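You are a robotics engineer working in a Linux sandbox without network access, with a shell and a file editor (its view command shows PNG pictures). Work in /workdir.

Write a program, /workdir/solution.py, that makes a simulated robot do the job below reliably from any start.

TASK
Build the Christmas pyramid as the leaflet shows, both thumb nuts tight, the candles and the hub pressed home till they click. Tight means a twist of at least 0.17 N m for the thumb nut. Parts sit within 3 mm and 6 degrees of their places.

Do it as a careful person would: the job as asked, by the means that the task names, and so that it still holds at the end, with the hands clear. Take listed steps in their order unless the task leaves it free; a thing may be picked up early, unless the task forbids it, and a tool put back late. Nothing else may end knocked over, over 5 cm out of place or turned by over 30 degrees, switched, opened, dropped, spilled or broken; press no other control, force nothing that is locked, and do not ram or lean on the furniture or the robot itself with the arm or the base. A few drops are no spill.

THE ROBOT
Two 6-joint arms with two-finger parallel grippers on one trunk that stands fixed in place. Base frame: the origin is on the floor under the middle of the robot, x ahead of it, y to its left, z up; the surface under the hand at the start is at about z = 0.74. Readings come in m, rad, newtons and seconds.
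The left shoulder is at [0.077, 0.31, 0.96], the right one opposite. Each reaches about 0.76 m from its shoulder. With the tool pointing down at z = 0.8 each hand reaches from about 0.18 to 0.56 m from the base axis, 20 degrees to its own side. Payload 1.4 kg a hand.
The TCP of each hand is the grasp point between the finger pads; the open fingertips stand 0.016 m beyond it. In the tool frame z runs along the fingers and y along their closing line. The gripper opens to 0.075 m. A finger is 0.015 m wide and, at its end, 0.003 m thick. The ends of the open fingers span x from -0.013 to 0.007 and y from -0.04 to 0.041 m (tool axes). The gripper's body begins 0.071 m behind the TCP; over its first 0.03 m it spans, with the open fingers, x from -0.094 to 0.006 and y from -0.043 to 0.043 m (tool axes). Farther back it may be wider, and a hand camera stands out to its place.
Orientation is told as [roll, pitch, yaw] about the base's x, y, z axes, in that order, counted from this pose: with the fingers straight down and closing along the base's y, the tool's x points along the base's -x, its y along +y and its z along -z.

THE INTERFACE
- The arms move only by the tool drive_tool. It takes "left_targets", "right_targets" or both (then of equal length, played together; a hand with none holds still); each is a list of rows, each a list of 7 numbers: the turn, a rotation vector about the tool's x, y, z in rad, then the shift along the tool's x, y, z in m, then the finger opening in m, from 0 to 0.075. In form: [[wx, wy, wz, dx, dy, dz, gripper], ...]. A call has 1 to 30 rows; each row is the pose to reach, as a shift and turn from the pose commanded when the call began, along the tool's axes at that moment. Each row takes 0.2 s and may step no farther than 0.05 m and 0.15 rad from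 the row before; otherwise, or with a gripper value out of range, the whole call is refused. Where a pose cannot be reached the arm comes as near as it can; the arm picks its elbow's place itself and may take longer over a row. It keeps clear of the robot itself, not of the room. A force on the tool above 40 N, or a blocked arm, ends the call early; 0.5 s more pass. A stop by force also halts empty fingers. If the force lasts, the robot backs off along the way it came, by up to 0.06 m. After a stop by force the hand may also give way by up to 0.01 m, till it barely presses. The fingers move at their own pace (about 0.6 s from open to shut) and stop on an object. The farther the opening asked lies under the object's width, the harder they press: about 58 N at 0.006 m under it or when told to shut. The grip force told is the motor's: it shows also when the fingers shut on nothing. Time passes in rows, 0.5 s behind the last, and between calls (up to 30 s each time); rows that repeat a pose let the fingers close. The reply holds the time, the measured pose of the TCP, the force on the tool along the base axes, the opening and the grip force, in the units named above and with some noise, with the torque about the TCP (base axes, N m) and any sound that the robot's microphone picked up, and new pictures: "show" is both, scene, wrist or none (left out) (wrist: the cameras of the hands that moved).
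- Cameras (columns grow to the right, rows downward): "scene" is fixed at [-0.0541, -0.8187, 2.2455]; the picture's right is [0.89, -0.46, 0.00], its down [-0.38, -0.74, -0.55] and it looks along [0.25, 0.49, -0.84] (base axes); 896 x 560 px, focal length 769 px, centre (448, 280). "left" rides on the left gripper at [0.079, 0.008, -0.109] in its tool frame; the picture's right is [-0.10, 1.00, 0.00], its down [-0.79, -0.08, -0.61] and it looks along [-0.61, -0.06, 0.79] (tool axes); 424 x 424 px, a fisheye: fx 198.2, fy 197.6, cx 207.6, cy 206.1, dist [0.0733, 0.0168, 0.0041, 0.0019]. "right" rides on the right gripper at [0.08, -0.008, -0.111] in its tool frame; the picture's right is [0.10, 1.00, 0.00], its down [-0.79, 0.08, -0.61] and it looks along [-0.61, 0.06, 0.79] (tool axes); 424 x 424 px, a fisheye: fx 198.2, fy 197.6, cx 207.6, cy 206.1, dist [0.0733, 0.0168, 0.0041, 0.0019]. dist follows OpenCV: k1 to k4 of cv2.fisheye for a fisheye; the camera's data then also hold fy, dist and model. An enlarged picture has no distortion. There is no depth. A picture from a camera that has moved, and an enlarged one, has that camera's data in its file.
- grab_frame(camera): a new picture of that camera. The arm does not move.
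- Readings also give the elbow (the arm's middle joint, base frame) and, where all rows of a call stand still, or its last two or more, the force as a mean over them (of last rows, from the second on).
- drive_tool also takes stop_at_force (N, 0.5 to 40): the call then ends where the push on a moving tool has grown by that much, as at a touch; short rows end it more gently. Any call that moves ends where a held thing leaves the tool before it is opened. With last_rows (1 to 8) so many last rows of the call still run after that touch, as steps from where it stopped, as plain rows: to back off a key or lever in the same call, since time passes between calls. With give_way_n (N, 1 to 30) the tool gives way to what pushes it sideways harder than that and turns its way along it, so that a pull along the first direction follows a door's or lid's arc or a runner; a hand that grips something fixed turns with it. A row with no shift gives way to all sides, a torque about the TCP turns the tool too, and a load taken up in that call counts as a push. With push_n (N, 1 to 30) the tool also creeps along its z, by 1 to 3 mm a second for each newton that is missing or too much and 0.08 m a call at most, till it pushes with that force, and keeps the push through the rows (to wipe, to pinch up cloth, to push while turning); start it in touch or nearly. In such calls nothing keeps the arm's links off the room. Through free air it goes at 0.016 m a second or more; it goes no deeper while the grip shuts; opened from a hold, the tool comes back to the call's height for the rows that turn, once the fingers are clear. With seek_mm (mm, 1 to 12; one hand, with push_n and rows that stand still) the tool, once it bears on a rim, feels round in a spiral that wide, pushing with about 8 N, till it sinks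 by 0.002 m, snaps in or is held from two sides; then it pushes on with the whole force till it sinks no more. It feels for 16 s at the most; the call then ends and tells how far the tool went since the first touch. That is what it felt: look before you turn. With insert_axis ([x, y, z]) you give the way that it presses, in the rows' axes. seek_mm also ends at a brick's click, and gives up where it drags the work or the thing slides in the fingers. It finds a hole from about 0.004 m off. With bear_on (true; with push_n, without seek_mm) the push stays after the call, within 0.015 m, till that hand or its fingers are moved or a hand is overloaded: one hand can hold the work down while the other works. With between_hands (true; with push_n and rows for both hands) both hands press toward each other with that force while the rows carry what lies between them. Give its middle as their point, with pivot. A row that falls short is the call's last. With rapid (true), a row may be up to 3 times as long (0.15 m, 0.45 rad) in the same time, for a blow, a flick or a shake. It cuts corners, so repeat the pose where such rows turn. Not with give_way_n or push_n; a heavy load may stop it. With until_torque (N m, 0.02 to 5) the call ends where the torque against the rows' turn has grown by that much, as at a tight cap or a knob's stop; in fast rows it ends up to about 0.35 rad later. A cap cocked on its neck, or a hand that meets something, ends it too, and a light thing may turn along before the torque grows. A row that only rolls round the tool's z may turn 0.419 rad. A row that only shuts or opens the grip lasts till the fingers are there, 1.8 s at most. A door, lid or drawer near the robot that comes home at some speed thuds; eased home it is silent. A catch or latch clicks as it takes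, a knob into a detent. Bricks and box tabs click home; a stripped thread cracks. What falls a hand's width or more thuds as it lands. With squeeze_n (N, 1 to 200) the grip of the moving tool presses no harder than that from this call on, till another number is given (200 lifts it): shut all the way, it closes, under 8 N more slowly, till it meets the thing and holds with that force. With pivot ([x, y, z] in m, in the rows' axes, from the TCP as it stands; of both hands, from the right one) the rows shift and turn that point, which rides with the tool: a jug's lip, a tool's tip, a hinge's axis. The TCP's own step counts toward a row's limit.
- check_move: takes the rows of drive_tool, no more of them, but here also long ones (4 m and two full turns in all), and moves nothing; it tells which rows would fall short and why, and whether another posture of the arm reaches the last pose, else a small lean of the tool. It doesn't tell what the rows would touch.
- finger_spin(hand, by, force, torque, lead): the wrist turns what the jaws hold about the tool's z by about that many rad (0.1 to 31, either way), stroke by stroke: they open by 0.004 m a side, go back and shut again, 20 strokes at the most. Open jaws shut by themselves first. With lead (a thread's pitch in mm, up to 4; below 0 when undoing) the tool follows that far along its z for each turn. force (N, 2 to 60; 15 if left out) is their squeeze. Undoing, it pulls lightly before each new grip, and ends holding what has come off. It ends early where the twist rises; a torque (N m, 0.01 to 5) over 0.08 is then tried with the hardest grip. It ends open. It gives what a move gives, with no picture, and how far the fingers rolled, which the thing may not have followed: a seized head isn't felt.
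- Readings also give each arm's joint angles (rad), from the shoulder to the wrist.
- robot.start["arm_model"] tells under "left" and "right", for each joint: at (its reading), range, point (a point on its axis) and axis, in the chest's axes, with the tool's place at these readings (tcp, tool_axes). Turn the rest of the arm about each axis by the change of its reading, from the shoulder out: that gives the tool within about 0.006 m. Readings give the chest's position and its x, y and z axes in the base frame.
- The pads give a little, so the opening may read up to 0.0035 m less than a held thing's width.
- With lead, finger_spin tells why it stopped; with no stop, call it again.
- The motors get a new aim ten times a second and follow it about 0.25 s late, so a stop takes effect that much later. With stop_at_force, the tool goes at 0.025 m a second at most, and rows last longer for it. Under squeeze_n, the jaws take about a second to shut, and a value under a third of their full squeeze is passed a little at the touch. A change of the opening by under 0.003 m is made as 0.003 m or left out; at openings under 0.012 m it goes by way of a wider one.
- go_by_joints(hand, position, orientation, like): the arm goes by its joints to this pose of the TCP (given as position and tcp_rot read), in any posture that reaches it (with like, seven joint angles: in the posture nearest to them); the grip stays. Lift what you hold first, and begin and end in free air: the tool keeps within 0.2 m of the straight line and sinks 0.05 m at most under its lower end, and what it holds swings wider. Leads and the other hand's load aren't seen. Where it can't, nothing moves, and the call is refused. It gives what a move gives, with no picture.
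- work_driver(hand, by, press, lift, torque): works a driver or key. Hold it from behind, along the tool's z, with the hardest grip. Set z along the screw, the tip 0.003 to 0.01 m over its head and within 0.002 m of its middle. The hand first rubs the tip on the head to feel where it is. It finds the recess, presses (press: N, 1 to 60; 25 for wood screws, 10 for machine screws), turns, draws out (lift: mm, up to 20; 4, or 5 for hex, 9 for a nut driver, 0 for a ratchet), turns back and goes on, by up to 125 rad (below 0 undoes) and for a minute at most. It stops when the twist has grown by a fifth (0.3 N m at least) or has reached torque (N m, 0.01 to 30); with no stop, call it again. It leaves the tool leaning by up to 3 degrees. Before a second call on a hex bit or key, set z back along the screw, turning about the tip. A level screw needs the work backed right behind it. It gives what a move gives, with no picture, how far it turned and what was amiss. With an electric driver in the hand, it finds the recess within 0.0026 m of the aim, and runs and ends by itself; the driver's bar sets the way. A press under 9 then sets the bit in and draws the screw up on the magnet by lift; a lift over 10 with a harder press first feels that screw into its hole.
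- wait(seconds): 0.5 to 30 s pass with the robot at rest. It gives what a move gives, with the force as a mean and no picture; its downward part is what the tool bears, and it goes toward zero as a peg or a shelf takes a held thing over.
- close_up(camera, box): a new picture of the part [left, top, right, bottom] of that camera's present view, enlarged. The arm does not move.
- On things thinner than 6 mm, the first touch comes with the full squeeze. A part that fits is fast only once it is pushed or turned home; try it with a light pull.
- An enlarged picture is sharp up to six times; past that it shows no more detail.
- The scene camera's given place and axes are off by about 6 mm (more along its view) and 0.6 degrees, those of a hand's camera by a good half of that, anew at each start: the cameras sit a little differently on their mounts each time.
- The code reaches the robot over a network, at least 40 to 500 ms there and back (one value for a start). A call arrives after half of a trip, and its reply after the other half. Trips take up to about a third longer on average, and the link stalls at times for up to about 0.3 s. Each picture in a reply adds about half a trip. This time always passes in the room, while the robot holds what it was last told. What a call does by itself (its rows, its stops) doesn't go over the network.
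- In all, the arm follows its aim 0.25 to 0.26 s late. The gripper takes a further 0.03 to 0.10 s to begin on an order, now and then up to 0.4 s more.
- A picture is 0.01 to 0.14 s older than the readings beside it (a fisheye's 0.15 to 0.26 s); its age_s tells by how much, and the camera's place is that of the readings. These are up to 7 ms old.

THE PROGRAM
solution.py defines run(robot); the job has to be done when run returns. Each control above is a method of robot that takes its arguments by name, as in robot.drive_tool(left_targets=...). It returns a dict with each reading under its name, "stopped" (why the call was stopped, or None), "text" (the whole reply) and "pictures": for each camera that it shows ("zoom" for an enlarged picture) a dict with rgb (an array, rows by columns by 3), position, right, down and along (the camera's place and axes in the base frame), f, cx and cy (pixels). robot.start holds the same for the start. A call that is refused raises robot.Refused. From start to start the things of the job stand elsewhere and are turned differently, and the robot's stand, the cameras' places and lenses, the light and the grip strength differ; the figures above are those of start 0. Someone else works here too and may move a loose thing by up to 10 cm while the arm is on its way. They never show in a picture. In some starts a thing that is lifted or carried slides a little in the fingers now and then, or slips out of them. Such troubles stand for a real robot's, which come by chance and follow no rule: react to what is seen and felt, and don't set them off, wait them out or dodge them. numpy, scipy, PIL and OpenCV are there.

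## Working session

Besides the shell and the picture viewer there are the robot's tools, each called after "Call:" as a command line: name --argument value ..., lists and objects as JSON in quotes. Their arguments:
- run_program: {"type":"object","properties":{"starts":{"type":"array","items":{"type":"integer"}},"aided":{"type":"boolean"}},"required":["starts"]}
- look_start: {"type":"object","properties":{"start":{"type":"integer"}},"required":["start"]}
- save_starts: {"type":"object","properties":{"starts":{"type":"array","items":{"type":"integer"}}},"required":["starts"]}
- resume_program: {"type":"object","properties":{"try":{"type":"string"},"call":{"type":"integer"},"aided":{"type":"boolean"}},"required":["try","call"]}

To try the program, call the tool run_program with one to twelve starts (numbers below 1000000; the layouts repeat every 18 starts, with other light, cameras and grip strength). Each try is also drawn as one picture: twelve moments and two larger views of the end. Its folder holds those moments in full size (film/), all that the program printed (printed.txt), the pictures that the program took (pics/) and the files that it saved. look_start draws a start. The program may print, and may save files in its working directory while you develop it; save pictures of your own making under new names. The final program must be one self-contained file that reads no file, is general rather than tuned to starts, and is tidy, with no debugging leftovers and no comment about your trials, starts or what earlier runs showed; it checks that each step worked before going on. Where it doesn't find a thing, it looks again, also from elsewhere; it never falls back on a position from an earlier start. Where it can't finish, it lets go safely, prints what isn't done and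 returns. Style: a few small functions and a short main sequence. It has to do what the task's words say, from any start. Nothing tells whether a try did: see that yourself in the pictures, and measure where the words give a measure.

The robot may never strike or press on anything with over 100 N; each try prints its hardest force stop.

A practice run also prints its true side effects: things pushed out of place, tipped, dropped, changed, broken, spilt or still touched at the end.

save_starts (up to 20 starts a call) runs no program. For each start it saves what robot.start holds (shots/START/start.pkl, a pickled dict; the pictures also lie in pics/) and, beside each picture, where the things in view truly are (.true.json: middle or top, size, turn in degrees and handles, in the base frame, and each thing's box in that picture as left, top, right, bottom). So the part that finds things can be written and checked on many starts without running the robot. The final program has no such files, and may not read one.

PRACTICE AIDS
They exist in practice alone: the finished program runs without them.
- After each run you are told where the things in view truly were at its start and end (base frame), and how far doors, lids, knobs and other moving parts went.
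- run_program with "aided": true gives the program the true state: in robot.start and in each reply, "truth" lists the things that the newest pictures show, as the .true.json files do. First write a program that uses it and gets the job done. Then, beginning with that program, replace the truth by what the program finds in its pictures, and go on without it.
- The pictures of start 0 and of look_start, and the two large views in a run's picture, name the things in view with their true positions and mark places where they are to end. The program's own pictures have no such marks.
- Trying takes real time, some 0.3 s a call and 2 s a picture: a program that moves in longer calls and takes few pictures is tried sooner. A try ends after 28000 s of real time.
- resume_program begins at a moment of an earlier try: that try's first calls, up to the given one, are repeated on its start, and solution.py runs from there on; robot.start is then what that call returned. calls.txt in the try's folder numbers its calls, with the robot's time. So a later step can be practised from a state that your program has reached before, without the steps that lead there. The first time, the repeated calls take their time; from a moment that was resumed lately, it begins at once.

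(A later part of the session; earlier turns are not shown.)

Call:
run_program --starts '[90,91,92,93,94,95,96,97,98,99,100,101]'

```text
start 90: the program ran to its end; ended at 1845 s after 1276 calls; force stops 0; side effects: none; picture: runs/037_start90/film.png
truly, at the start (base frame, m): pyramid base middle [0.41, 0.026, 0.802], turned -72.0 degrees; turntable middle [0.487, 0.307, 0.813], turned -88.0 degrees; column middle [0.452, 0.201, 0.789], turned -88.0 degrees; column middle [0.518, 0.203, 0.789], turned -88.0 degrees; cross bar middle [0.34, 0.38, 0.757], turned 150.0 degrees; vane middle [0.312, -0.223, 0.762], turned -84.0 degrees; vane middle [0.323, -0.325, 0.762], turned -84.0 degrees; vane middle [0.38, -0.216, 0.762], turned -84.0 degrees; vane middle [0.39, -0.318, 0.762], turned -84.0 degrees; vane middle [0.474, -0.17, 0.762], turned -99.0 degrees; vane middle [0.458, -0.311, 0.762], turned -84.0 degrees; thumb nut middle [0.54, -0.233, 0.768], turned -49.0 degrees; battery candle middle [0.378, 0.299, 0.776], turned -88.0 degrees; thumb nut middle [0.62, -0.136, 0.752], turned 39.0 degrees; battery candle middle [0.38, 0.219, 0.776], turned -88.0 degrees; vane hub middle [0.528, -0.309, 0.781], turned -84.0 degrees
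truly, at the end (base frame, m): pyramid base middle [0.353, -0.009, 0.802], turned -107.0 degrees; turntable middle [0.353, -0.009, 0.825], turned -152.0 degrees; column middle [0.371, 0.05, 0.799], turned -148.0 degrees; column middle [0.335, -0.068, 0.799], turned 43.0 degrees; cross bar middle [0.352, -0.008, 0.847], turned 73.0 degrees; vane middle [0.312, -0.223, 0.762], turned -84.0 degrees; vane middle [0.323, -0.325, 0.762], turned -84.0 degrees; vane middle [0.38, -0.216, 0.762], turned -84.0 degrees; vane middle [0.39, -0.318, 0.762], turned -84.0 degrees; vane middle [0.474, -0.17, 0.762], turned -99.0 degrees; vane middle [0.458, -0.311, 0.762], turned -84.0 degrees; thumb nut middle [0.335, -0.068, 0.864], turned 102.0 degrees; battery candle middle [0.293, 0.009, 0.791], turned 141.0 degrees; thumb nut middle [0.371, 0.05, 0.864], turned 180.0 degrees; battery candle middle [0.231, 0.241, 0.78], turned -100.0 degrees; vane hub middle [0.528, -0.309, 0.781], turned -84.0 degrees
271 Setback: no hand can take the candle where it lies.
492 Setback: no hand can take the candle where it lies.
575 Setback: no hand can take the candle where it lies.
652 Setback: no hand can take the candle where it lies.
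GIVE UP candle
undone ['candle', 'hub', 'vane']

start 91: the program ran to its end; ended at 2738 s after 1831 calls; force stops 0; side effects: pyramid vane0 on the floor; picture: runs/037_start91/film.png
truly, at the start (base frame, m): pyramid base middle [0.529, 0.034, 0.802], turned -25.0 degrees; turntable middle [0.551, 0.395, 0.806], turned -36.0 degrees; column middle [0.513, 0.199, 0.789], turned -91.0 degrees; column middle [0.579, 0.198, 0.789], turned -91.0 degrees; cross bar middle [0.355, 0.276, 0.761], turned -68.0 degrees; vane middle [0.349, -0.17, 0.762], turned -90.0 degrees; vane middle [0.607, -0.171, 0.75], turned 81.0 degrees; vane middle [0.417, -0.17, 0.762], turned -90.0 degrees; vane middle [0.417, -0.272, 0.762], turned -90.0 degrees; vane middle [0.476, -0.133, 0.762], turned -76.0 degrees; vane middle [0.485, -0.272, 0.762], turned -90.0 degrees; thumb nut middle [0.353, -0.261, 0.768], turned -106.0 degrees; battery candle middle [0.443, 0.3, 0.776], turned -91.0 degrees; thumb nut middle [0.547, -0.172, 0.768], turned -2.0 degrees; battery candle middle [0.441, 0.22, 0.776], turned -91.0 degrees; vane hub middle [0.583, -0.309, 0.781], turned -121.0 degrees
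truly, at the end (base frame, m): pyramid base middle [0.347, 0.0, 0.802], turned -89.0 degrees; turntable middle [0.347, 0.0, 0.825], turned 112.0 degrees; column middle [0.346, 0.062, 0.799], turned -114.0 degrees; column middle [0.348, -0.062, 0.799], turned -102.0 degrees; cross bar middle [0.347, 0.001, 0.847], turned -89.0 degrees; vane middle [0.096, 0.264, 0.011], turned -8.0 degrees; vane middle [0.407, 0.007, 0.903], turned 6.0 degrees; vane middle [0.371, 0.056, 0.903], turned 66.0 degrees; vane middle [0.383, -0.048, 0.903], turned -54.0 degrees; vane middle [0.311, 0.049, 0.903], turned 126.0 degrees; vane middle [0.287, -0.006, 0.903], turned -174.0 degrees; thumb nut middle [0.352, -0.261, 0.768], turned -106.0 degrees; battery candle middle [0.443, 0.3, 0.776], turned -91.0 degrees; thumb nut middle [0.546, -0.172, 0.768], turned -2.0 degrees; battery candle middle [0.441, 0.22, 0.776], turned -91.0 degrees; vane hub middle [0.347, 0.0, 0.905], turned 126.0 degrees
269 Setback: the left hand was stopped: stopped in row 7 (left hand): the held thing left the tool; the commanded pose is now the measured one.
407 Setback: the hub is not seen where it should be.
1743 Setback: the vane is not in the fingers.
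2090 Setback: the vane does not go in.
2414 Setback: a vane is not found.
2574 Setback: a vane is not found.
GIVE UP vane
undone ['candle', 'nut', 'vane']

start 92: the program ran to its end; ended at 1790 s after 1252 calls; force stops 0; side effects: none; picture: runs/037_start92/film.png
truly, at the start (base frame, m): pyramid base middle [0.442, 0.043, 0.802], turned 10.0 degrees; turntable middle [0.467, 0.394, 0.807], turned 151.0 degrees; column middle [0.497, 0.2, 0.789], turned -90.0 degrees; column middle [0.563, 0.2, 0.789], turned -90.0 degrees; cross bar middle [0.331, 0.296, 0.761], turned 73.0 degrees; vane middle [0.318, -0.081, 0.751], turned -167.0 degrees; vane middle [0.349, -0.272, 0.762], turned -90.0 degrees; vane middle [0.417, -0.17, 0.762], turned -90.0 degrees; vane middle [0.417, -0.272, 0.762], turned -90.0 degrees; vane middle [0.485, -0.17, 0.762], turned -90.0 degrees; vane middle [0.485, -0.272, 0.762], turned -90.0 degrees; thumb nut middle [0.584, -0.035, 0.753], turned -2.0 degrees; battery candle middle [0.425, 0.3, 0.776], turned -90.0 degrees; thumb nut middle [0.591, -0.209, 0.768], turned -73.0 degrees; battery candle middle [0.425, 0.22, 0.776], turned -90.0 degrees; vane hub middle [0.613, -0.308, 0.775], turned 115.0 degrees
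truly, at the end (base frame, m): pyramid base middle [0.35, 0.035, 0.802], turned -109.0 degrees; turntable middle [0.35, 0.035, 0.825], turned -1.0 degrees; column middle [0.37, 0.095, 0.799], turned -118.0 degrees; column middle [0.331, -0.023, 0.799], turned -169.0 degrees; cross bar middle [0.35, 0.036, 0.847], turned -109.0 degrees; vane middle [0.318, -0.081, 0.751], turned -167.0 degrees; vane middle [0.349, -0.272, 0.762], turned -90.0 degrees; vane middle [0.417, -0.17, 0.762], turned -90.0 degrees; vane middle [0.417, -0.272, 0.762], turned -90.0 degrees; vane middle [0.485, -0.17, 0.762], turned -90.0 degrees; vane middle [0.485, -0.272, 0.762], turned -90.0 degrees; thumb nut middle [0.331, -0.023, 0.864], turned -102.0 degrees; battery candle middle [0.292, 0.055, 0.791], turned 160.0 degrees; thumb nut middle [0.37, 0.094, 0.864], turned 102.0 degrees; battery candle middle [0.409, 0.016, 0.791], turned -76.0 degrees; vane hub middle [0.613, -0.308, 0.775], turned 115.0 degrees
351 Setback: no hand can take the candle where it lies.
916 Setback: the bar is not seen where it should be.
undone ['hub', 'vane']

start 93: the program ran to its end; ended at 2793 s after 1617 calls; force stops 0; side effects: pyramid vane1 on the floor; pyramid vane0 is still touched; picture: runs/037_start93/film.png
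truly, at the start (base frame, m): pyramid base middle [0.418, 0.012, 0.802], turned -91.0 degrees; turntable middle [0.535, 0.305, 0.813], turned -90.0 degrees; column middle [0.497, 0.2, 0.789], turned -90.0 degrees; column middle [0.563, 0.2, 0.789], turned -90.0 degrees; cross bar middle [0.331, 0.363, 0.761], turned -76.0 degrees; vane middle [0.338, -0.137, 0.762], turned -112.0 degrees; vane middle [0.334, -0.273, 0.762], turned -96.0 degrees; vane middle [0.412, -0.178, 0.762], turned -96.0 degrees; vane middle [0.402, -0.28, 0.762], turned -96.0 degrees; vane middle [0.48, -0.185, 0.762], turned -96.0 degrees; vane middle [0.47, -0.287, 0.762], turned -96.0 degrees; thumb nut middle [0.541, -0.148, 0.768], turned -141.0 degrees; battery candle middle [0.425, 0.3, 0.776], turned -90.0 degrees; thumb nut middle [0.586, -0.209, 0.768], turned -104.0 degrees; battery candle middle [0.425, 0.22, 0.776], turned -90.0 degrees; vane hub middle [0.573, -0.314, 0.781], turned -110.0 degrees
truly, at the end (base frame, m): pyramid base middle [0.355, 0.033, 0.802], turned -90.0 degrees; turntable middle [0.355, 0.033, 0.825], turned -79.0 degrees; column middle [0.355, 0.095, 0.799], turned -112.0 degrees; column middle [0.356, -0.029, 0.799], turned -95.0 degrees; cross bar middle [0.356, 0.032, 0.847], turned -90.0 degrees; vane middle [0.119, -0.113, 0.105], turned 155.0 degrees; vane middle [0.179, -0.155, 0.044], turned -38.0 degrees; vane middle [0.378, -0.276, 0.767], turned 121.0 degrees; vane middle [0.409, 0.06, 0.903], turned 26.0 degrees; vane middle [0.405, -0.001, 0.903], turned -34.0 degrees; vane middle [0.351, -0.028, 0.903], turned -94.0 degrees; thumb nut middle [0.54, -0.148, 0.768], turned -141.0 degrees; battery candle middle [0.425, 0.3, 0.776],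 turned -90.0 degrees; thumb nut middle [0.585, -0.208, 0.768], turned -104.0 degrees; battery candle middle [0.425, 0.22, 0.776], turned -90.0 degrees; vane hub middle [0.355, 0.033, 0.905], turned -34.0 degrees
1147 Setback: the vane cannot be handed over.
2017 Setback: the vane cannot be handed over.
2353 Setback: the vane cannot be handed over.
2594 Setback: the vane cannot be handed over.
GIVE UP vane
undone ['candle', 'nut', 'vane']

start 94: the program ran to its end; ended at 1881 s after 1300 calls; force stops 0; side effects: none; picture: runs/037_start94/film.png
truly, at the start (base frame, m): pyramid base middle [0.51, 0.023, 0.802], turned 84.0 degrees; turntable middle [0.495, 0.391, 0.807], turned -122.0 degrees; column middle [0.502, 0.198, 0.789], turned -86.0 degrees; column middle [0.568, 0.202, 0.789], turned -86.0 degrees; cross bar middle [0.335, 0.379, 0.745], turned 5.0 degrees; vane middle [0.332, -0.137, 0.762], turned -22.0 degrees; vane middle [0.35, -0.264, 0.762], turned -88.0 degrees; vane middle [0.415, -0.16, 0.762], turned -88.0 degrees; vane middle [0.418, -0.262, 0.762], turned -88.0 degrees; vane middle [0.483, -0.158, 0.762], turned -88.0 degrees; vane middle [0.485, -0.26, 0.762], turned -88.0 degrees; thumb nut middle [0.577, -0.169, 0.768], turned -175.0 degrees; battery candle middle [0.424, 0.293, 0.776], turned -86.0 degrees; thumb nut middle [0.534, -0.18, 0.768], turned 26.0 degrees; battery candle middle [0.429, 0.213, 0.776], turned -86.0 degrees; vane hub middle [0.582, -0.264, 0.781], turned -23.0 degrees
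truly, at the end (base frame, m): pyramid base middle [0.349, 0.045, 0.802], turned 72.0 degrees; turntable middle [0.349, 0.045, 0.825], turned 73.0 degrees; column middle [0.368, 0.104, 0.799], turned -119.0 degrees; column middle [0.33, -0.014, 0.799], turned -122.0 degrees; cross bar middle [0.349, 0.046, 0.847], turned -108.0 degrees; vane middle [0.332, -0.137, 0.762], turned -22.0 degrees; vane middle [0.35, -0.264, 0.762], turned -89.0 degrees; vane middle [0.415, -0.16, 0.762], turned -88.0 degrees; vane middle [0.418, -0.262, 0.762], turned -88.0 degrees; vane middle [0.48, -0.158, 0.762], turned -93.0 degrees; vane middle [0.485, -0.26, 0.762], turned -88.0 degrees; thumb nut middle [0.329, -0.014, 0.864], turned -1.0 degrees; battery candle middle [0.29, 0.064, 0.791], turned 158.0 degrees; thumb nut middle [0.368, 0.104, 0.864], turned 5.0 degrees; battery candle middle [0.429, 0.187, 0.762], turned 7.0 degrees; vane hub middle [0.582, -0.264, 0.781], turned -23.0 degrees
274 Setback: no hand can take the candle where it lies.
461 Setback: no hand can take the candle where it lies.
573 Setback: no hand can take the candle where it lies.
655 Setback: no hand can take the candle where it lies.
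GIVE UP candle
undone ['candle', 'hub', 'vane']

start 95: the program ran to its end; ended at 1698 s after 1201 calls; force stops 0; side effects: none; picture: runs/037_start95/film.png
truly, at the start (base frame, m): pyramid base middle [0.458, 0.014, 0.802], turned 159.0 degrees; turntable middle [0.531, 0.308, 0.813], turned -83.0 degrees; column middle [0.506, 0.199, 0.789], turned -83.0 degrees; column middle [0.571, 0.207, 0.789], turned -83.0 degrees; cross bar middle [0.333, 0.246, 0.761], turned 65.0 degrees; vane middle [0.356, -0.187, 0.762], turned -97.0 degrees; vane middle [0.344, -0.289, 0.762], turned -97.0 degrees; vane middle [0.423, -0.195, 0.762], turned -97.0 degrees; vane middle [0.411, -0.297, 0.762], turned -97.0 degrees; vane middle [0.491, -0.203, 0.762], turned -97.0 degrees; vane middle [0.479, -0.304, 0.762], turned -97.0 degrees; thumb nut middle [0.588, -0.216, 0.768], turned 27.0 degrees; battery candle middle [0.423, 0.29, 0.776], turned -83.0 degrees; thumb nut middle [0.533, -0.251, 0.768], turned -77.0 degrees; battery candle middle [0.432, 0.211, 0.776], turned -83.0 degrees; vane hub middle [0.604, -0.326, 0.775], turned 32.0 degrees
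truly, at the end (base frame, m): pyramid base middle [0.362, -0.01, 0.802], turned 90.0 degrees; turntable middle [0.362, -0.01, 0.825], turned 169.0 degrees; column middle [0.363, 0.053, 0.799], turned -114.0 degrees; column middle [0.362, -0.072, 0.799], turned -102.0 degrees; cross bar middle [0.362, -0.009, 0.847], turned -90.0 degrees; vane middle [0.302, -0.011, 0.903], turned -179.0 degrees; vane middle [0.392, 0.043, 0.903], turned 61.0 degrees; vane middle [0.38, -0.257, 0.767], turned 130.0 degrees; vane middle [0.393, -0.062, 0.903], turned -59.0 degrees; vane middle [0.421, -0.127, 0.754], turned -176.0 degrees; vane middle [0.331, 0.042, 0.903], turned 121.0 degrees; thumb nut middle [0.587, -0.216, 0.768], turned 27.0 degrees; battery candle middle [0.423, 0.29, 0.776], turned -83.0 degrees; thumb nut middle [0.565, -0.281, 0.768], turned 179.0 degrees; battery candle middle [0.432, 0.211, 0.776], turned -83.0 degrees; vane hub middle [0.362, -0.01, 0.905], turned -59.0 degrees
812 Setback: no hand can take the vane where it lies.
1044 Setback: the vane cannot be handed over.
1402 Setback: the vane cannot be handed over.
1608 Setback: the vane cannot be handed over.
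GIVE UP vane
undone ['candle', 'nut', 'vane']

start 96: the program ran to its end; ended at 2287 s after 1759 calls; force stops 0; side effects: pyramid nut0 on the floor; picture: runs/037_start96/film.png
truly, at the start (base frame, m): pyramid base middle [0.452, 0.12, 0.802], turned 150.0 degrees; turntable middle [0.573, 0.396, 0.813], turned -90.0 degrees; column middle [0.536, 0.291, 0.789], turned -90.0 degrees; column middle [0.602, 0.291, 0.789], turned -90.0 degrees; cross bar middle [0.391, 0.458, 0.76], turned 69.0 degrees; vane middle [0.397, -0.075, 0.762], turned -94.0 degrees; vane middle [0.39, -0.177, 0.762], turned -94.0 degrees; vane middle [0.465, -0.08, 0.762], turned -94.0 degrees; vane middle [0.458, -0.181, 0.762], turned -94.0 degrees; vane middle [0.533, -0.084, 0.762], turned -94.0 degrees; vane middle [0.525, -0.186, 0.762], turned -94.0 degrees; thumb nut middle [0.632, 0.004, 0.752], turned -37.0 degrees; battery candle middle [0.463, 0.39, 0.776], turned -90.0 degrees; thumb nut middle [0.672, -0.141, 0.752], turned 54.0 degrees; battery candle middle [0.464, 0.31, 0.776], turned -90.0 degrees; vane hub middle [0.652, -0.192, 0.775], turned -165.0 degrees
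truly, at the end (base frame, m): pyramid base middle [0.4, 0.08, 0.802], turned 80.0 degrees; turntable middle [0.4, 0.08, 0.825], turned 95.0 degrees; column middle [0.41, 0.141, 0.799], turned -129.0 degrees; column middle [0.389, 0.018, 0.799], turned -117.0 degrees; cross bar middle [0.4, 0.079, 0.847], turned -100.0 degrees; vane middle [0.397, -0.075, 0.762], turned -94.0 degrees; vane middle [0.39, -0.177, 0.762], turned -94.0 degrees; vane middle [0.465, -0.08, 0.762], turned -94.0 degrees; vane middle [0.458, -0.181, 0.762], turned -94.0 degrees; vane middle [0.533, -0.084, 0.762], turned -94.0 degrees; vane middle [0.525, -0.186, 0.762], turned -94.0 degrees; battery candle middle [0.339, 0.09, 0.791], turned 98.0 degrees; thumb nut middle [0.41, 0.141, 0.864], turned -131.0 degrees; battery candle middle [0.511, 0.278, 0.762], turned -102.0 degrees; vane hub middle [0.652, -0.192, 0.775], turned -165.0 degrees; parts board middle [0.493, 0.35, 0.748], turned -90.0 degrees
137 Setback: the left hand was stopped: stopped in row 19 (left hand): the arm was blocked; the commanded pose is now the measured one.
342 Setback: no hand can take the candle where it lies.
512 Setback: no hand can take the candle where it lies.
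699 Setback: no hand can take the candle where it lies.
776 Setback: no hand can take the candle where it lies.
GIVE UP candle
1702 Setback: a nut is not found.
1848 Setback: a nut is not found.
1993 Setback: a nut is not found.
2142 Setback: a nut is not found.
GIVE UP nut
undone ['candle', 'nut', 'hub', 'vane']

start 97: the program ran to its end; ended at 3245 s after 2025 calls; force stops 0; side effects: pyramid hub on the floor; pyramid vane2 on the floor; pyramid vane3 is still touched; picture: runs/037_start97/film.png
truly, at the start (base frame, m): pyramid base middle [0.489, 0.033, 0.802], turned 96.0 degrees; turntable middle [0.589, 0.304, 0.813], turned -88.0 degrees; column middle [0.555, 0.198, 0.789], turned -88.0 degrees; column middle [0.621, 0.201, 0.789], turned -88.0 degrees; cross bar middle [0.408, 0.253, 0.761], turned -88.0 degrees; vane middle [0.379, -0.15, 0.762], turned -83.0 degrees; vane middle [0.368, -0.28, 0.754], turned -17.0 degrees; vane middle [0.467, -0.17, 0.762], turned -90.0 degrees; vane middle [0.467, -0.272, 0.762], turned -90.0 degrees; vane middle [0.535, -0.17, 0.762], turned -90.0 degrees; vane middle [0.535, -0.272, 0.762], turned -90.0 degrees; thumb nut middle [0.602, -0.051, 0.752], turned 180.0 degrees; battery candle middle [0.48, 0.295, 0.776], turned -88.0 degrees; thumb nut middle [0.565, -0.381, 0.753], turned 118.0 degrees; battery candle middle [0.483, 0.215, 0.776], turned -88.0 degrees; vane hub middle [0.641, -0.197, 0.781], turned -28.0 degrees
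truly, at the end (base frame, m): pyramid base middle [0.403, 0.005, 0.802], turned 88.0 degrees; turntable middle [0.403, 0.005, 0.825], turned -138.0 degrees; column middle [0.406, 0.067, 0.799], turned -98.0 degrees; column middle [0.401, -0.057, 0.799], turned -110.0 degrees; cross bar middle [0.404, 0.004, 0.847], turned 88.0 degrees; vane middle [0.186, -0.148, 0.057], turned 7.0 degrees; vane middle [0.178, -0.097, 0.057], turned -159.0 degrees; vane middle [0.103, 0.039, 0.151], turned -84.0 degrees; vane middle [0.536, -0.17, 0.762], turned -89.0 degrees; vane middle [0.461, -0.208, 0.764], turned -156.0 degrees; thumb nut middle [0.602, -0.051, 0.752], turned 180.0 degrees; battery candle middle [0.48, 0.295, 0.776], turned -88.0 degrees; thumb nut middle [0.565, -0.381, 0.753], turned 118.0 degrees; battery candle middle [0.483, 0.215, 0.776], turned -88.0 degrees; parts board middle [0.511, 0.257, 0.748], turned -88.0 degrees; parts board middle [0.505, -0.22, 0.748], turned -90.0 degrees
655 Setback: a hub is not found.
831 Setback: a hub is not found.
1010 Setback: a hub is not found.
1188 Setback: a hub is not found.
GIVE UP hub
1868 Setback: the vane is not seen in its seat.
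2341 Setback: the vane is not seen in its seat.
2817 Setback: the vane is not seen in its seat.
3073 Setback: the vane is not seen in its seat.
GIVE UP vane
undone ['candle', 'nut', 'hub', 'vane']

start 98: the program ran to its end; ended at 2133 s after 1355 calls; force stops 0; side effects: none; picture: runs/037_start98/film.png
truly, at the start (base frame, m): pyramid base middle [0.415, 0.01, 0.802], turned 126.0 degrees; turntable middle [0.565, 0.392, 0.807], turned 79.0 degrees; column middle [0.497, 0.2, 0.789], turned -90.0 degrees; column middle [0.563, 0.2, 0.789], turned -90.0 degrees; cross bar middle [0.344, 0.323, 0.761], turned -104.0 degrees; vane middle [0.31, -0.167, 0.754], turned 10.0 degrees; vane middle [0.337, -0.289, 0.762], turned -92.0 degrees; vane middle [0.409, -0.19, 0.762], turned -92.0 degrees; vane middle [0.405, -0.292, 0.762], turned -92.0 degrees; vane middle [0.477, -0.193, 0.762], turned -92.0 degrees; vane middle [0.473, -0.295, 0.762], turned -92.0 degrees; thumb nut middle [0.543, -0.143, 0.768], turned 49.0 degrees; battery candle middle [0.425, 0.3, 0.776], turned -90.0 degrees; thumb nut middle [0.546, -0.245, 0.768], turned -90.0 degrees; battery candle middle [0.425, 0.22, 0.776], turned -90.0 degrees; vane hub middle [0.56, -0.311, 0.781], turned -23.0 degrees
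truly, at the end (base frame, m): pyramid base middle [0.38, 0.002, 0.802], turned 73.0 degrees; turntable middle [0.38, 0.002, 0.825], turned -6.0 degrees; column middle [0.398, 0.061, 0.799], turned -143.0 degrees; column middle [0.362, -0.058, 0.799], turned -144.0 degrees; cross bar middle [0.38, 0.002, 0.847], turned 74.0 degrees; vane middle [0.31, -0.167, 0.754], turned 10.0 degrees; vane middle [0.337, -0.289, 0.762], turned -92.0 degrees; vane middle [0.409, -0.19, 0.762], turned -92.0 degrees; vane middle [0.405, -0.292, 0.762], turned -92.0 degrees; vane middle [0.477, -0.193, 0.762], turned -92.0 degrees; vane middle [0.473, -0.295, 0.762], turned -92.0 degrees; thumb nut middle [0.398, 0.061, 0.864], turned 136.0 degrees; battery candle middle [0.451, 0.221, 0.762], turned -101.0 degrees; thumb nut middle [0.362, -0.057, 0.864], turned 90.0 degrees; battery candle middle [0.321, 0.02, 0.791], turned 136.0 degrees; vane hub middle [0.56, -0.311, 0.781], turned -23.0 degrees
570 Setback: no hand can take the candle where it lies.
666 Setback: no hand can take the candle where it lies.
759 Setback: no hand can take the candle where it lies.
854 Setback: no hand can take the candle where it lies.
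GIVE UP candle
undone ['candle', 'hub', 'vane']

start 99: the program ran to its end; ended at 1762 s after 1180 calls; force stops 0; side effects: none; picture: runs/037_start99/film.png
truly, at the start (base frame, m): pyramid base middle [0.478, 0.098, 0.802], turned 94.0 degrees; turntable middle [0.535, 0.355, 0.813], turned -90.0 degrees; column middle [0.497, 0.25, 0.789], turned -90.0 degrees; column middle [0.563, 0.25, 0.789], turned -90.0 degrees; cross bar middle [0.367, 0.43, 0.758], turned 73.0 degrees; vane middle [0.349, -0.116, 0.762], turned -91.0 degrees; vane middle [0.329, -0.305, 0.751], turned 14.0 degrees; vane middle [0.417, -0.117, 0.762], turned -91.0 degrees; vane middle [0.415, -0.219, 0.762], turned -91.0 degrees; vane middle [0.485, -0.119, 0.762], turned -91.0 degrees; vane middle [0.483, -0.221, 0.762], turned -91.0 degrees; thumb nut middle [0.577, -0.116, 0.768], turned 141.0 degrees; battery candle middle [0.425, 0.35, 0.776], turned -90.0 degrees; thumb nut middle [0.558, -0.157, 0.768], turned -91.0 degrees; battery candle middle [0.425, 0.27, 0.776], turned -90.0 degrees; vane hub middle [0.553, -0.228, 0.781], turned -91.0 degrees
truly, at the end (base frame, m): pyramid base middle [0.351, 0.031, 0.802], turned 90.0 degrees; turntable middle [0.351, 0.031, 0.825], turned -23.0 degrees; column middle [0.351, 0.093, 0.799], turned -99.0 degrees; column middle [0.352, -0.031, 0.799], turned -143.0 degrees; cross bar middle [0.352, 0.03, 0.847], turned -90.0 degrees; vane middle [0.359, 0.091, 0.903], turned 82.0 degrees; vane middle [0.477, 0.055, 0.752], turned -40.0 degrees; vane middle [0.344, -0.029, 0.903], turned -98.0 degrees; vane middle [0.381, -0.132, 0.767], turned -78.0 degrees; vane middle [0.407, 0.054, 0.903],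 turned 22.0 degrees; vane middle [0.399, -0.006, 0.903], turned -38.0 degrees; thumb nut middle [0.575, -0.116, 0.768], turned 142.0 degrees; battery candle middle [0.425, 0.35, 0.776], turned -90.0 degrees; thumb nut middle [0.555, -0.157, 0.768], turned -90.0 degrees; battery candle middle [0.425, 0.27, 0.776], turned -90.0 degrees; vane hub middle [0.351, 0.031, 0.905], turned 82.0 degrees
688 Setback: the vane is not seen where it should be.
1214 Setback: the vane is not in the fingers.
1547 Setback: the vane is not where it was.
1681 Setback: no hand can take the vane where it lies.
GIVE UP vane
undone ['candle', 'nut', 'vane']

start 100: the program ran to its end; ended at 1810 s after 1420 calls; force stops 0; side effects: none; picture: runs/037_start100/film.png
truly, at the start (base frame, m): pyramid base middle [0.403, 0.032, 0.802], turned -3.0 degrees; turntable middle [0.531, 0.304, 0.813], turned -92.0 degrees; column middle [0.49, 0.2, 0.789], turned -92.0 degrees; column middle [0.556, 0.199, 0.789], turned -92.0 degrees; cross bar middle [0.332, 0.231, 0.761], turned -108.0 degrees; vane middle [0.355, -0.153, 0.762], turned -90.0 degrees; vane middle [0.364, -0.275, 0.762], turned -89.0 degrees; vane middle [0.43, -0.171, 0.762], turned -89.0 degrees; vane middle [0.432, -0.273, 0.762], turned -89.0 degrees; vane middle [0.497, -0.169, 0.762], turned -89.0 degrees; vane middle [0.5, -0.271, 0.762], turned -89.0 degrees; thumb nut middle [0.587, -0.117, 0.768], turned -67.0 degrees; battery candle middle [0.421, 0.302, 0.776], turned -92.0 degrees; thumb nut middle [0.596, -0.17, 0.768], turned -53.0 degrees; battery candle middle [0.419, 0.222, 0.776], turned -92.0 degrees; vane hub middle [0.574, -0.313, 0.781], turned -144.0 degrees
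truly, at the end (base frame, m): pyramid base middle [0.358, 0.029, 0.802], turned -90.0 degrees; turntable middle [0.358, 0.029, 0.825], turned -150.0 degrees; column middle [0.358, 0.091, 0.799], turned -67.0 degrees; column middle [0.358, -0.033, 0.799], turned -138.0 degrees; cross bar middle [0.346, 0.134, 0.745], turned -174.0 degrees; vane middle [0.355, -0.153, 0.762], turned -90.0 degrees; vane middle [0.364, -0.275, 0.762], turned -89.0 degrees; vane middle [0.43, -0.171, 0.762], turned -89.0 degrees; vane middle [0.432, -0.273, 0.762], turned -89.0 degrees; vane middle [0.497, -0.169, 0.762], turned -89.0 degrees; vane middle [0.5, -0.271, 0.762], turned -89.0 degrees; thumb nut middle [0.447, -0.065, 0.753], turned -14.0 degrees; battery candle middle [0.42, 0.029, 0.791], turned -175.0 degrees; thumb nut middle [0.358, -0.033, 0.87], turned -25.0 degrees; battery candle middle [0.296, 0.029, 0.791], turned 141.0 degrees; vane hub middle [0.574, -0.313, 0.781], turned -144.0 degrees
497 Setback: no hand can take the candle where it lies.
590 Setback: the candle is not in the fingers.
1004 Setback: no hand can take the bar where it lies.
1086 Setback: no hand can take the bar where it lies.
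1165 Setback: no hand can take the bar where it lies.
1244 Setback: no hand can take the bar where it lies.
GIVE UP bar
1457 Setback: the nut is not where it was.
1578 Setback: the pyramid cannot be steadied.
1656 Setback: the pyramid cannot be steadied.
1733 Setback: the pyramid cannot be steadied.
GIVE UP nut
undone ['bar', 'nut', 'hub', 'vane']

start 101: the program ran to its end; ended at 2047 s after 1145 calls; force stops 0; side effects: none; picture: runs/037_start101/film.png
truly, at the start (base frame, m): pyramid base middle [0.52, -0.014, 0.802], turned 86.0 degrees; turntable middle [0.469, 0.341, 0.808], turned -84.0 degrees; column middle [0.497, 0.15, 0.789], turned -90.0 degrees; column middle [0.563, 0.15, 0.789], turned -90.0 degrees; cross bar middle [0.386, 0.193, 0.761], turned -87.0 degrees; vane middle [0.372, -0.217, 0.762], turned -96.0 degrees; vane middle [0.333, -0.336, 0.762], turned -36.0 degrees; vane middle [0.44, -0.224, 0.762], turned -96.0 degrees; vane middle [0.429, -0.325, 0.762], turned -96.0 degrees; vane middle [0.507, -0.231, 0.762], turned -96.0 degrees; vane middle [0.497, -0.332, 0.762], turned -96.0 degrees; thumb nut middle [0.581, -0.153, 0.753], turned 171.0 degrees; battery candle middle [0.425, 0.25, 0.776], turned -90.0 degrees; thumb nut middle [0.563, -0.286, 0.768], turned 20.0 degrees; battery candle middle [0.425, 0.17, 0.776], turned -90.0 degrees; vane hub middle [0.586, -0.357, 0.781], turned 38.0 degrees
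truly, at the end (base frame, m): pyramid base middle [0.353, -0.023, 0.802], turned 90.0 degrees; turntable middle [0.353, -0.023, 0.825], turned -149.0 degrees; column middle [0.353, 0.039, 0.799], turned -110.0 degrees; column middle [0.353, -0.085, 0.799], turned -98.0 degrees; cross bar middle [0.352, -0.022, 0.847], turned -90.0 degrees; vane middle [0.384, -0.075, 0.903], turned -59.0 degrees; vane middle [0.292, -0.024, 0.903], turned -179.0 degrees; vane middle [0.323, -0.076, 0.903], turned -119.0 degrees; vane middle [0.382, 0.03, 0.903], turned 61.0 degrees; vane middle [0.413, -0.022, 0.903], turned 1.0 degrees; vane middle [0.322, 0.029, 0.903], turned 121.0 degrees; thumb nut middle [0.581, -0.153, 0.753], turned 171.0 degrees; battery candle middle [0.425, 0.25, 0.776], turned -90.0 degrees; thumb nut middle [0.563, -0.286, 0.768], turned 20.0 degrees; battery candle middle [0.425, 0.17, 0.776], turned -90.0 degrees; vane hub middle [0.353, -0.023, 0.905], turned 61.0 degrees
839 Setback: no hand can take the vane where it lies.
1874 Setback: the vane cannot be handed over.
undone ['candle', 'nut']
```

```bash
cd /workdir/dev; ls; wc -l p*.py; ls /workdir/runs | tail -15; cat x11.py
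```

```text
__pycache__
build.py
devtools.py
dims.py
ed.py
kin.py
meas.py
old
old33
old36
old_p9.py
old_vision.py
p01_maths.py
p02_shapes.py
p03_parts.py
p04_filter.py
p05_vision.py
p06_arm.py
p07_world.py
p08_finder.py
p09_plan.py
p10_work.py
p11_regrasp.py
p12_nuts.py
p13_main.py
pshapes.py
refit.py
sol.py
tr.sh
x1.py
x10.py
x11.py
x2.py
x3.py
x4.py
x5.py
x6.py
x7.py
x8.py
x9.py
xf.py
xo.py
   117 p01_maths.py
   117 p02_shapes.py
    90 p03_parts.py
   131 p04_filter.py
   194 p05_vision.py
   325 p06_arm.py
   165 p07_world.py
   309 p08_finder.py
   149 p09_plan.py
   260 p10_work.py
    57 p11_regrasp.py
    89 p12_nuts.py
   136 p13_main.py
    43 pshapes.py
  2182 total
036_start87
036_start88
036_start89
037_start100
037_start101
037_start90
037_start91
037_start92
037_start93
037_start94
037_start95
037_start96
037_start97
037_start98
037_start99

# ---- experiment: deliberate drops
_rng=np.random.default_rng(dev_start());_A=dev_start()%2==0
DROPS=dict(turntable=1,candle=2,column=1,bar=1,nut=1) if _A else dict(hub=2,vane=4)
SKIP={'hub','vane'} if _A else {'candle','nut'}
_done=Step.done;Step.done=property(lambda s:s.kind in SKIP or _done.fget(s))
_put=put
def put(world,arm,step,goal):
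    part=arm.held
    if DROPS.get(step.kind,0)>0 and not getattr(part,'dropped',0)>=1+(step.kind=='hub'):
        DROPS[step.kind]-=1;part.dropped=getattr(part,'dropped',0)+1;step.tries-=1
        target=raised(step.host.pose@goal@inv(part.local),step.rise);room=Room(world,arm)
        for _ in range(30):
            share=_rng.uniform(0,.6);pose=raised(blend(arm.pose,target,share),_rng.uniform(0,.04))
            if room.gap(pose,arm.width+.02,True)>.003 and arm.awkwardness(pose)<np.inf: travel(world,arm,pose);break
        dev_log('DROP',part.kind,part.middle*1000)
        arm.grip(arm.width+.02);arm.rest()
        raise Trouble('test drop of '+part.kind)
    return _put(world,arm,step,goal)
def run(robot):
    robot=Counter(robot);world=World(robot);steps=leaflet_steps(world);step=steps[0]
    for _ in range(22):
        if step.tries>3: SKIP.add(step.kind);print('GIVE UP',step.kind);dev_log('GIVE UP',step.kind);step=steps[0];step.tries=0
        if DEV['t']>3300: print('OUT OF TIME');break
        try:
            if review(world,steps,step): break
            for step in steps:
                while not step.done:
                    advance(world,step);dev_save(world,step.kind)
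            break
        except Exception as trouble:
            if 'test drop' not in str(trouble): print(f'{DEV["t"]:.0f} Setback: {trouble}.')
            dev_log('TROUBLE',trouble,'' if isinstance(trouble,(Trouble,robot.Refused)) else __import__('traceback').format_exc())
            for arm in world.arms: arm.mishaps+=[arm.pose]*bool(arm.grasp and 'test drop' not in str(trouble))
        step.tries+=1
    with suppress(Trouble,robot.Refused): clear_hands(world,step)
    print('undone',[s.kind for s in steps if not _done.fget(s)])
```

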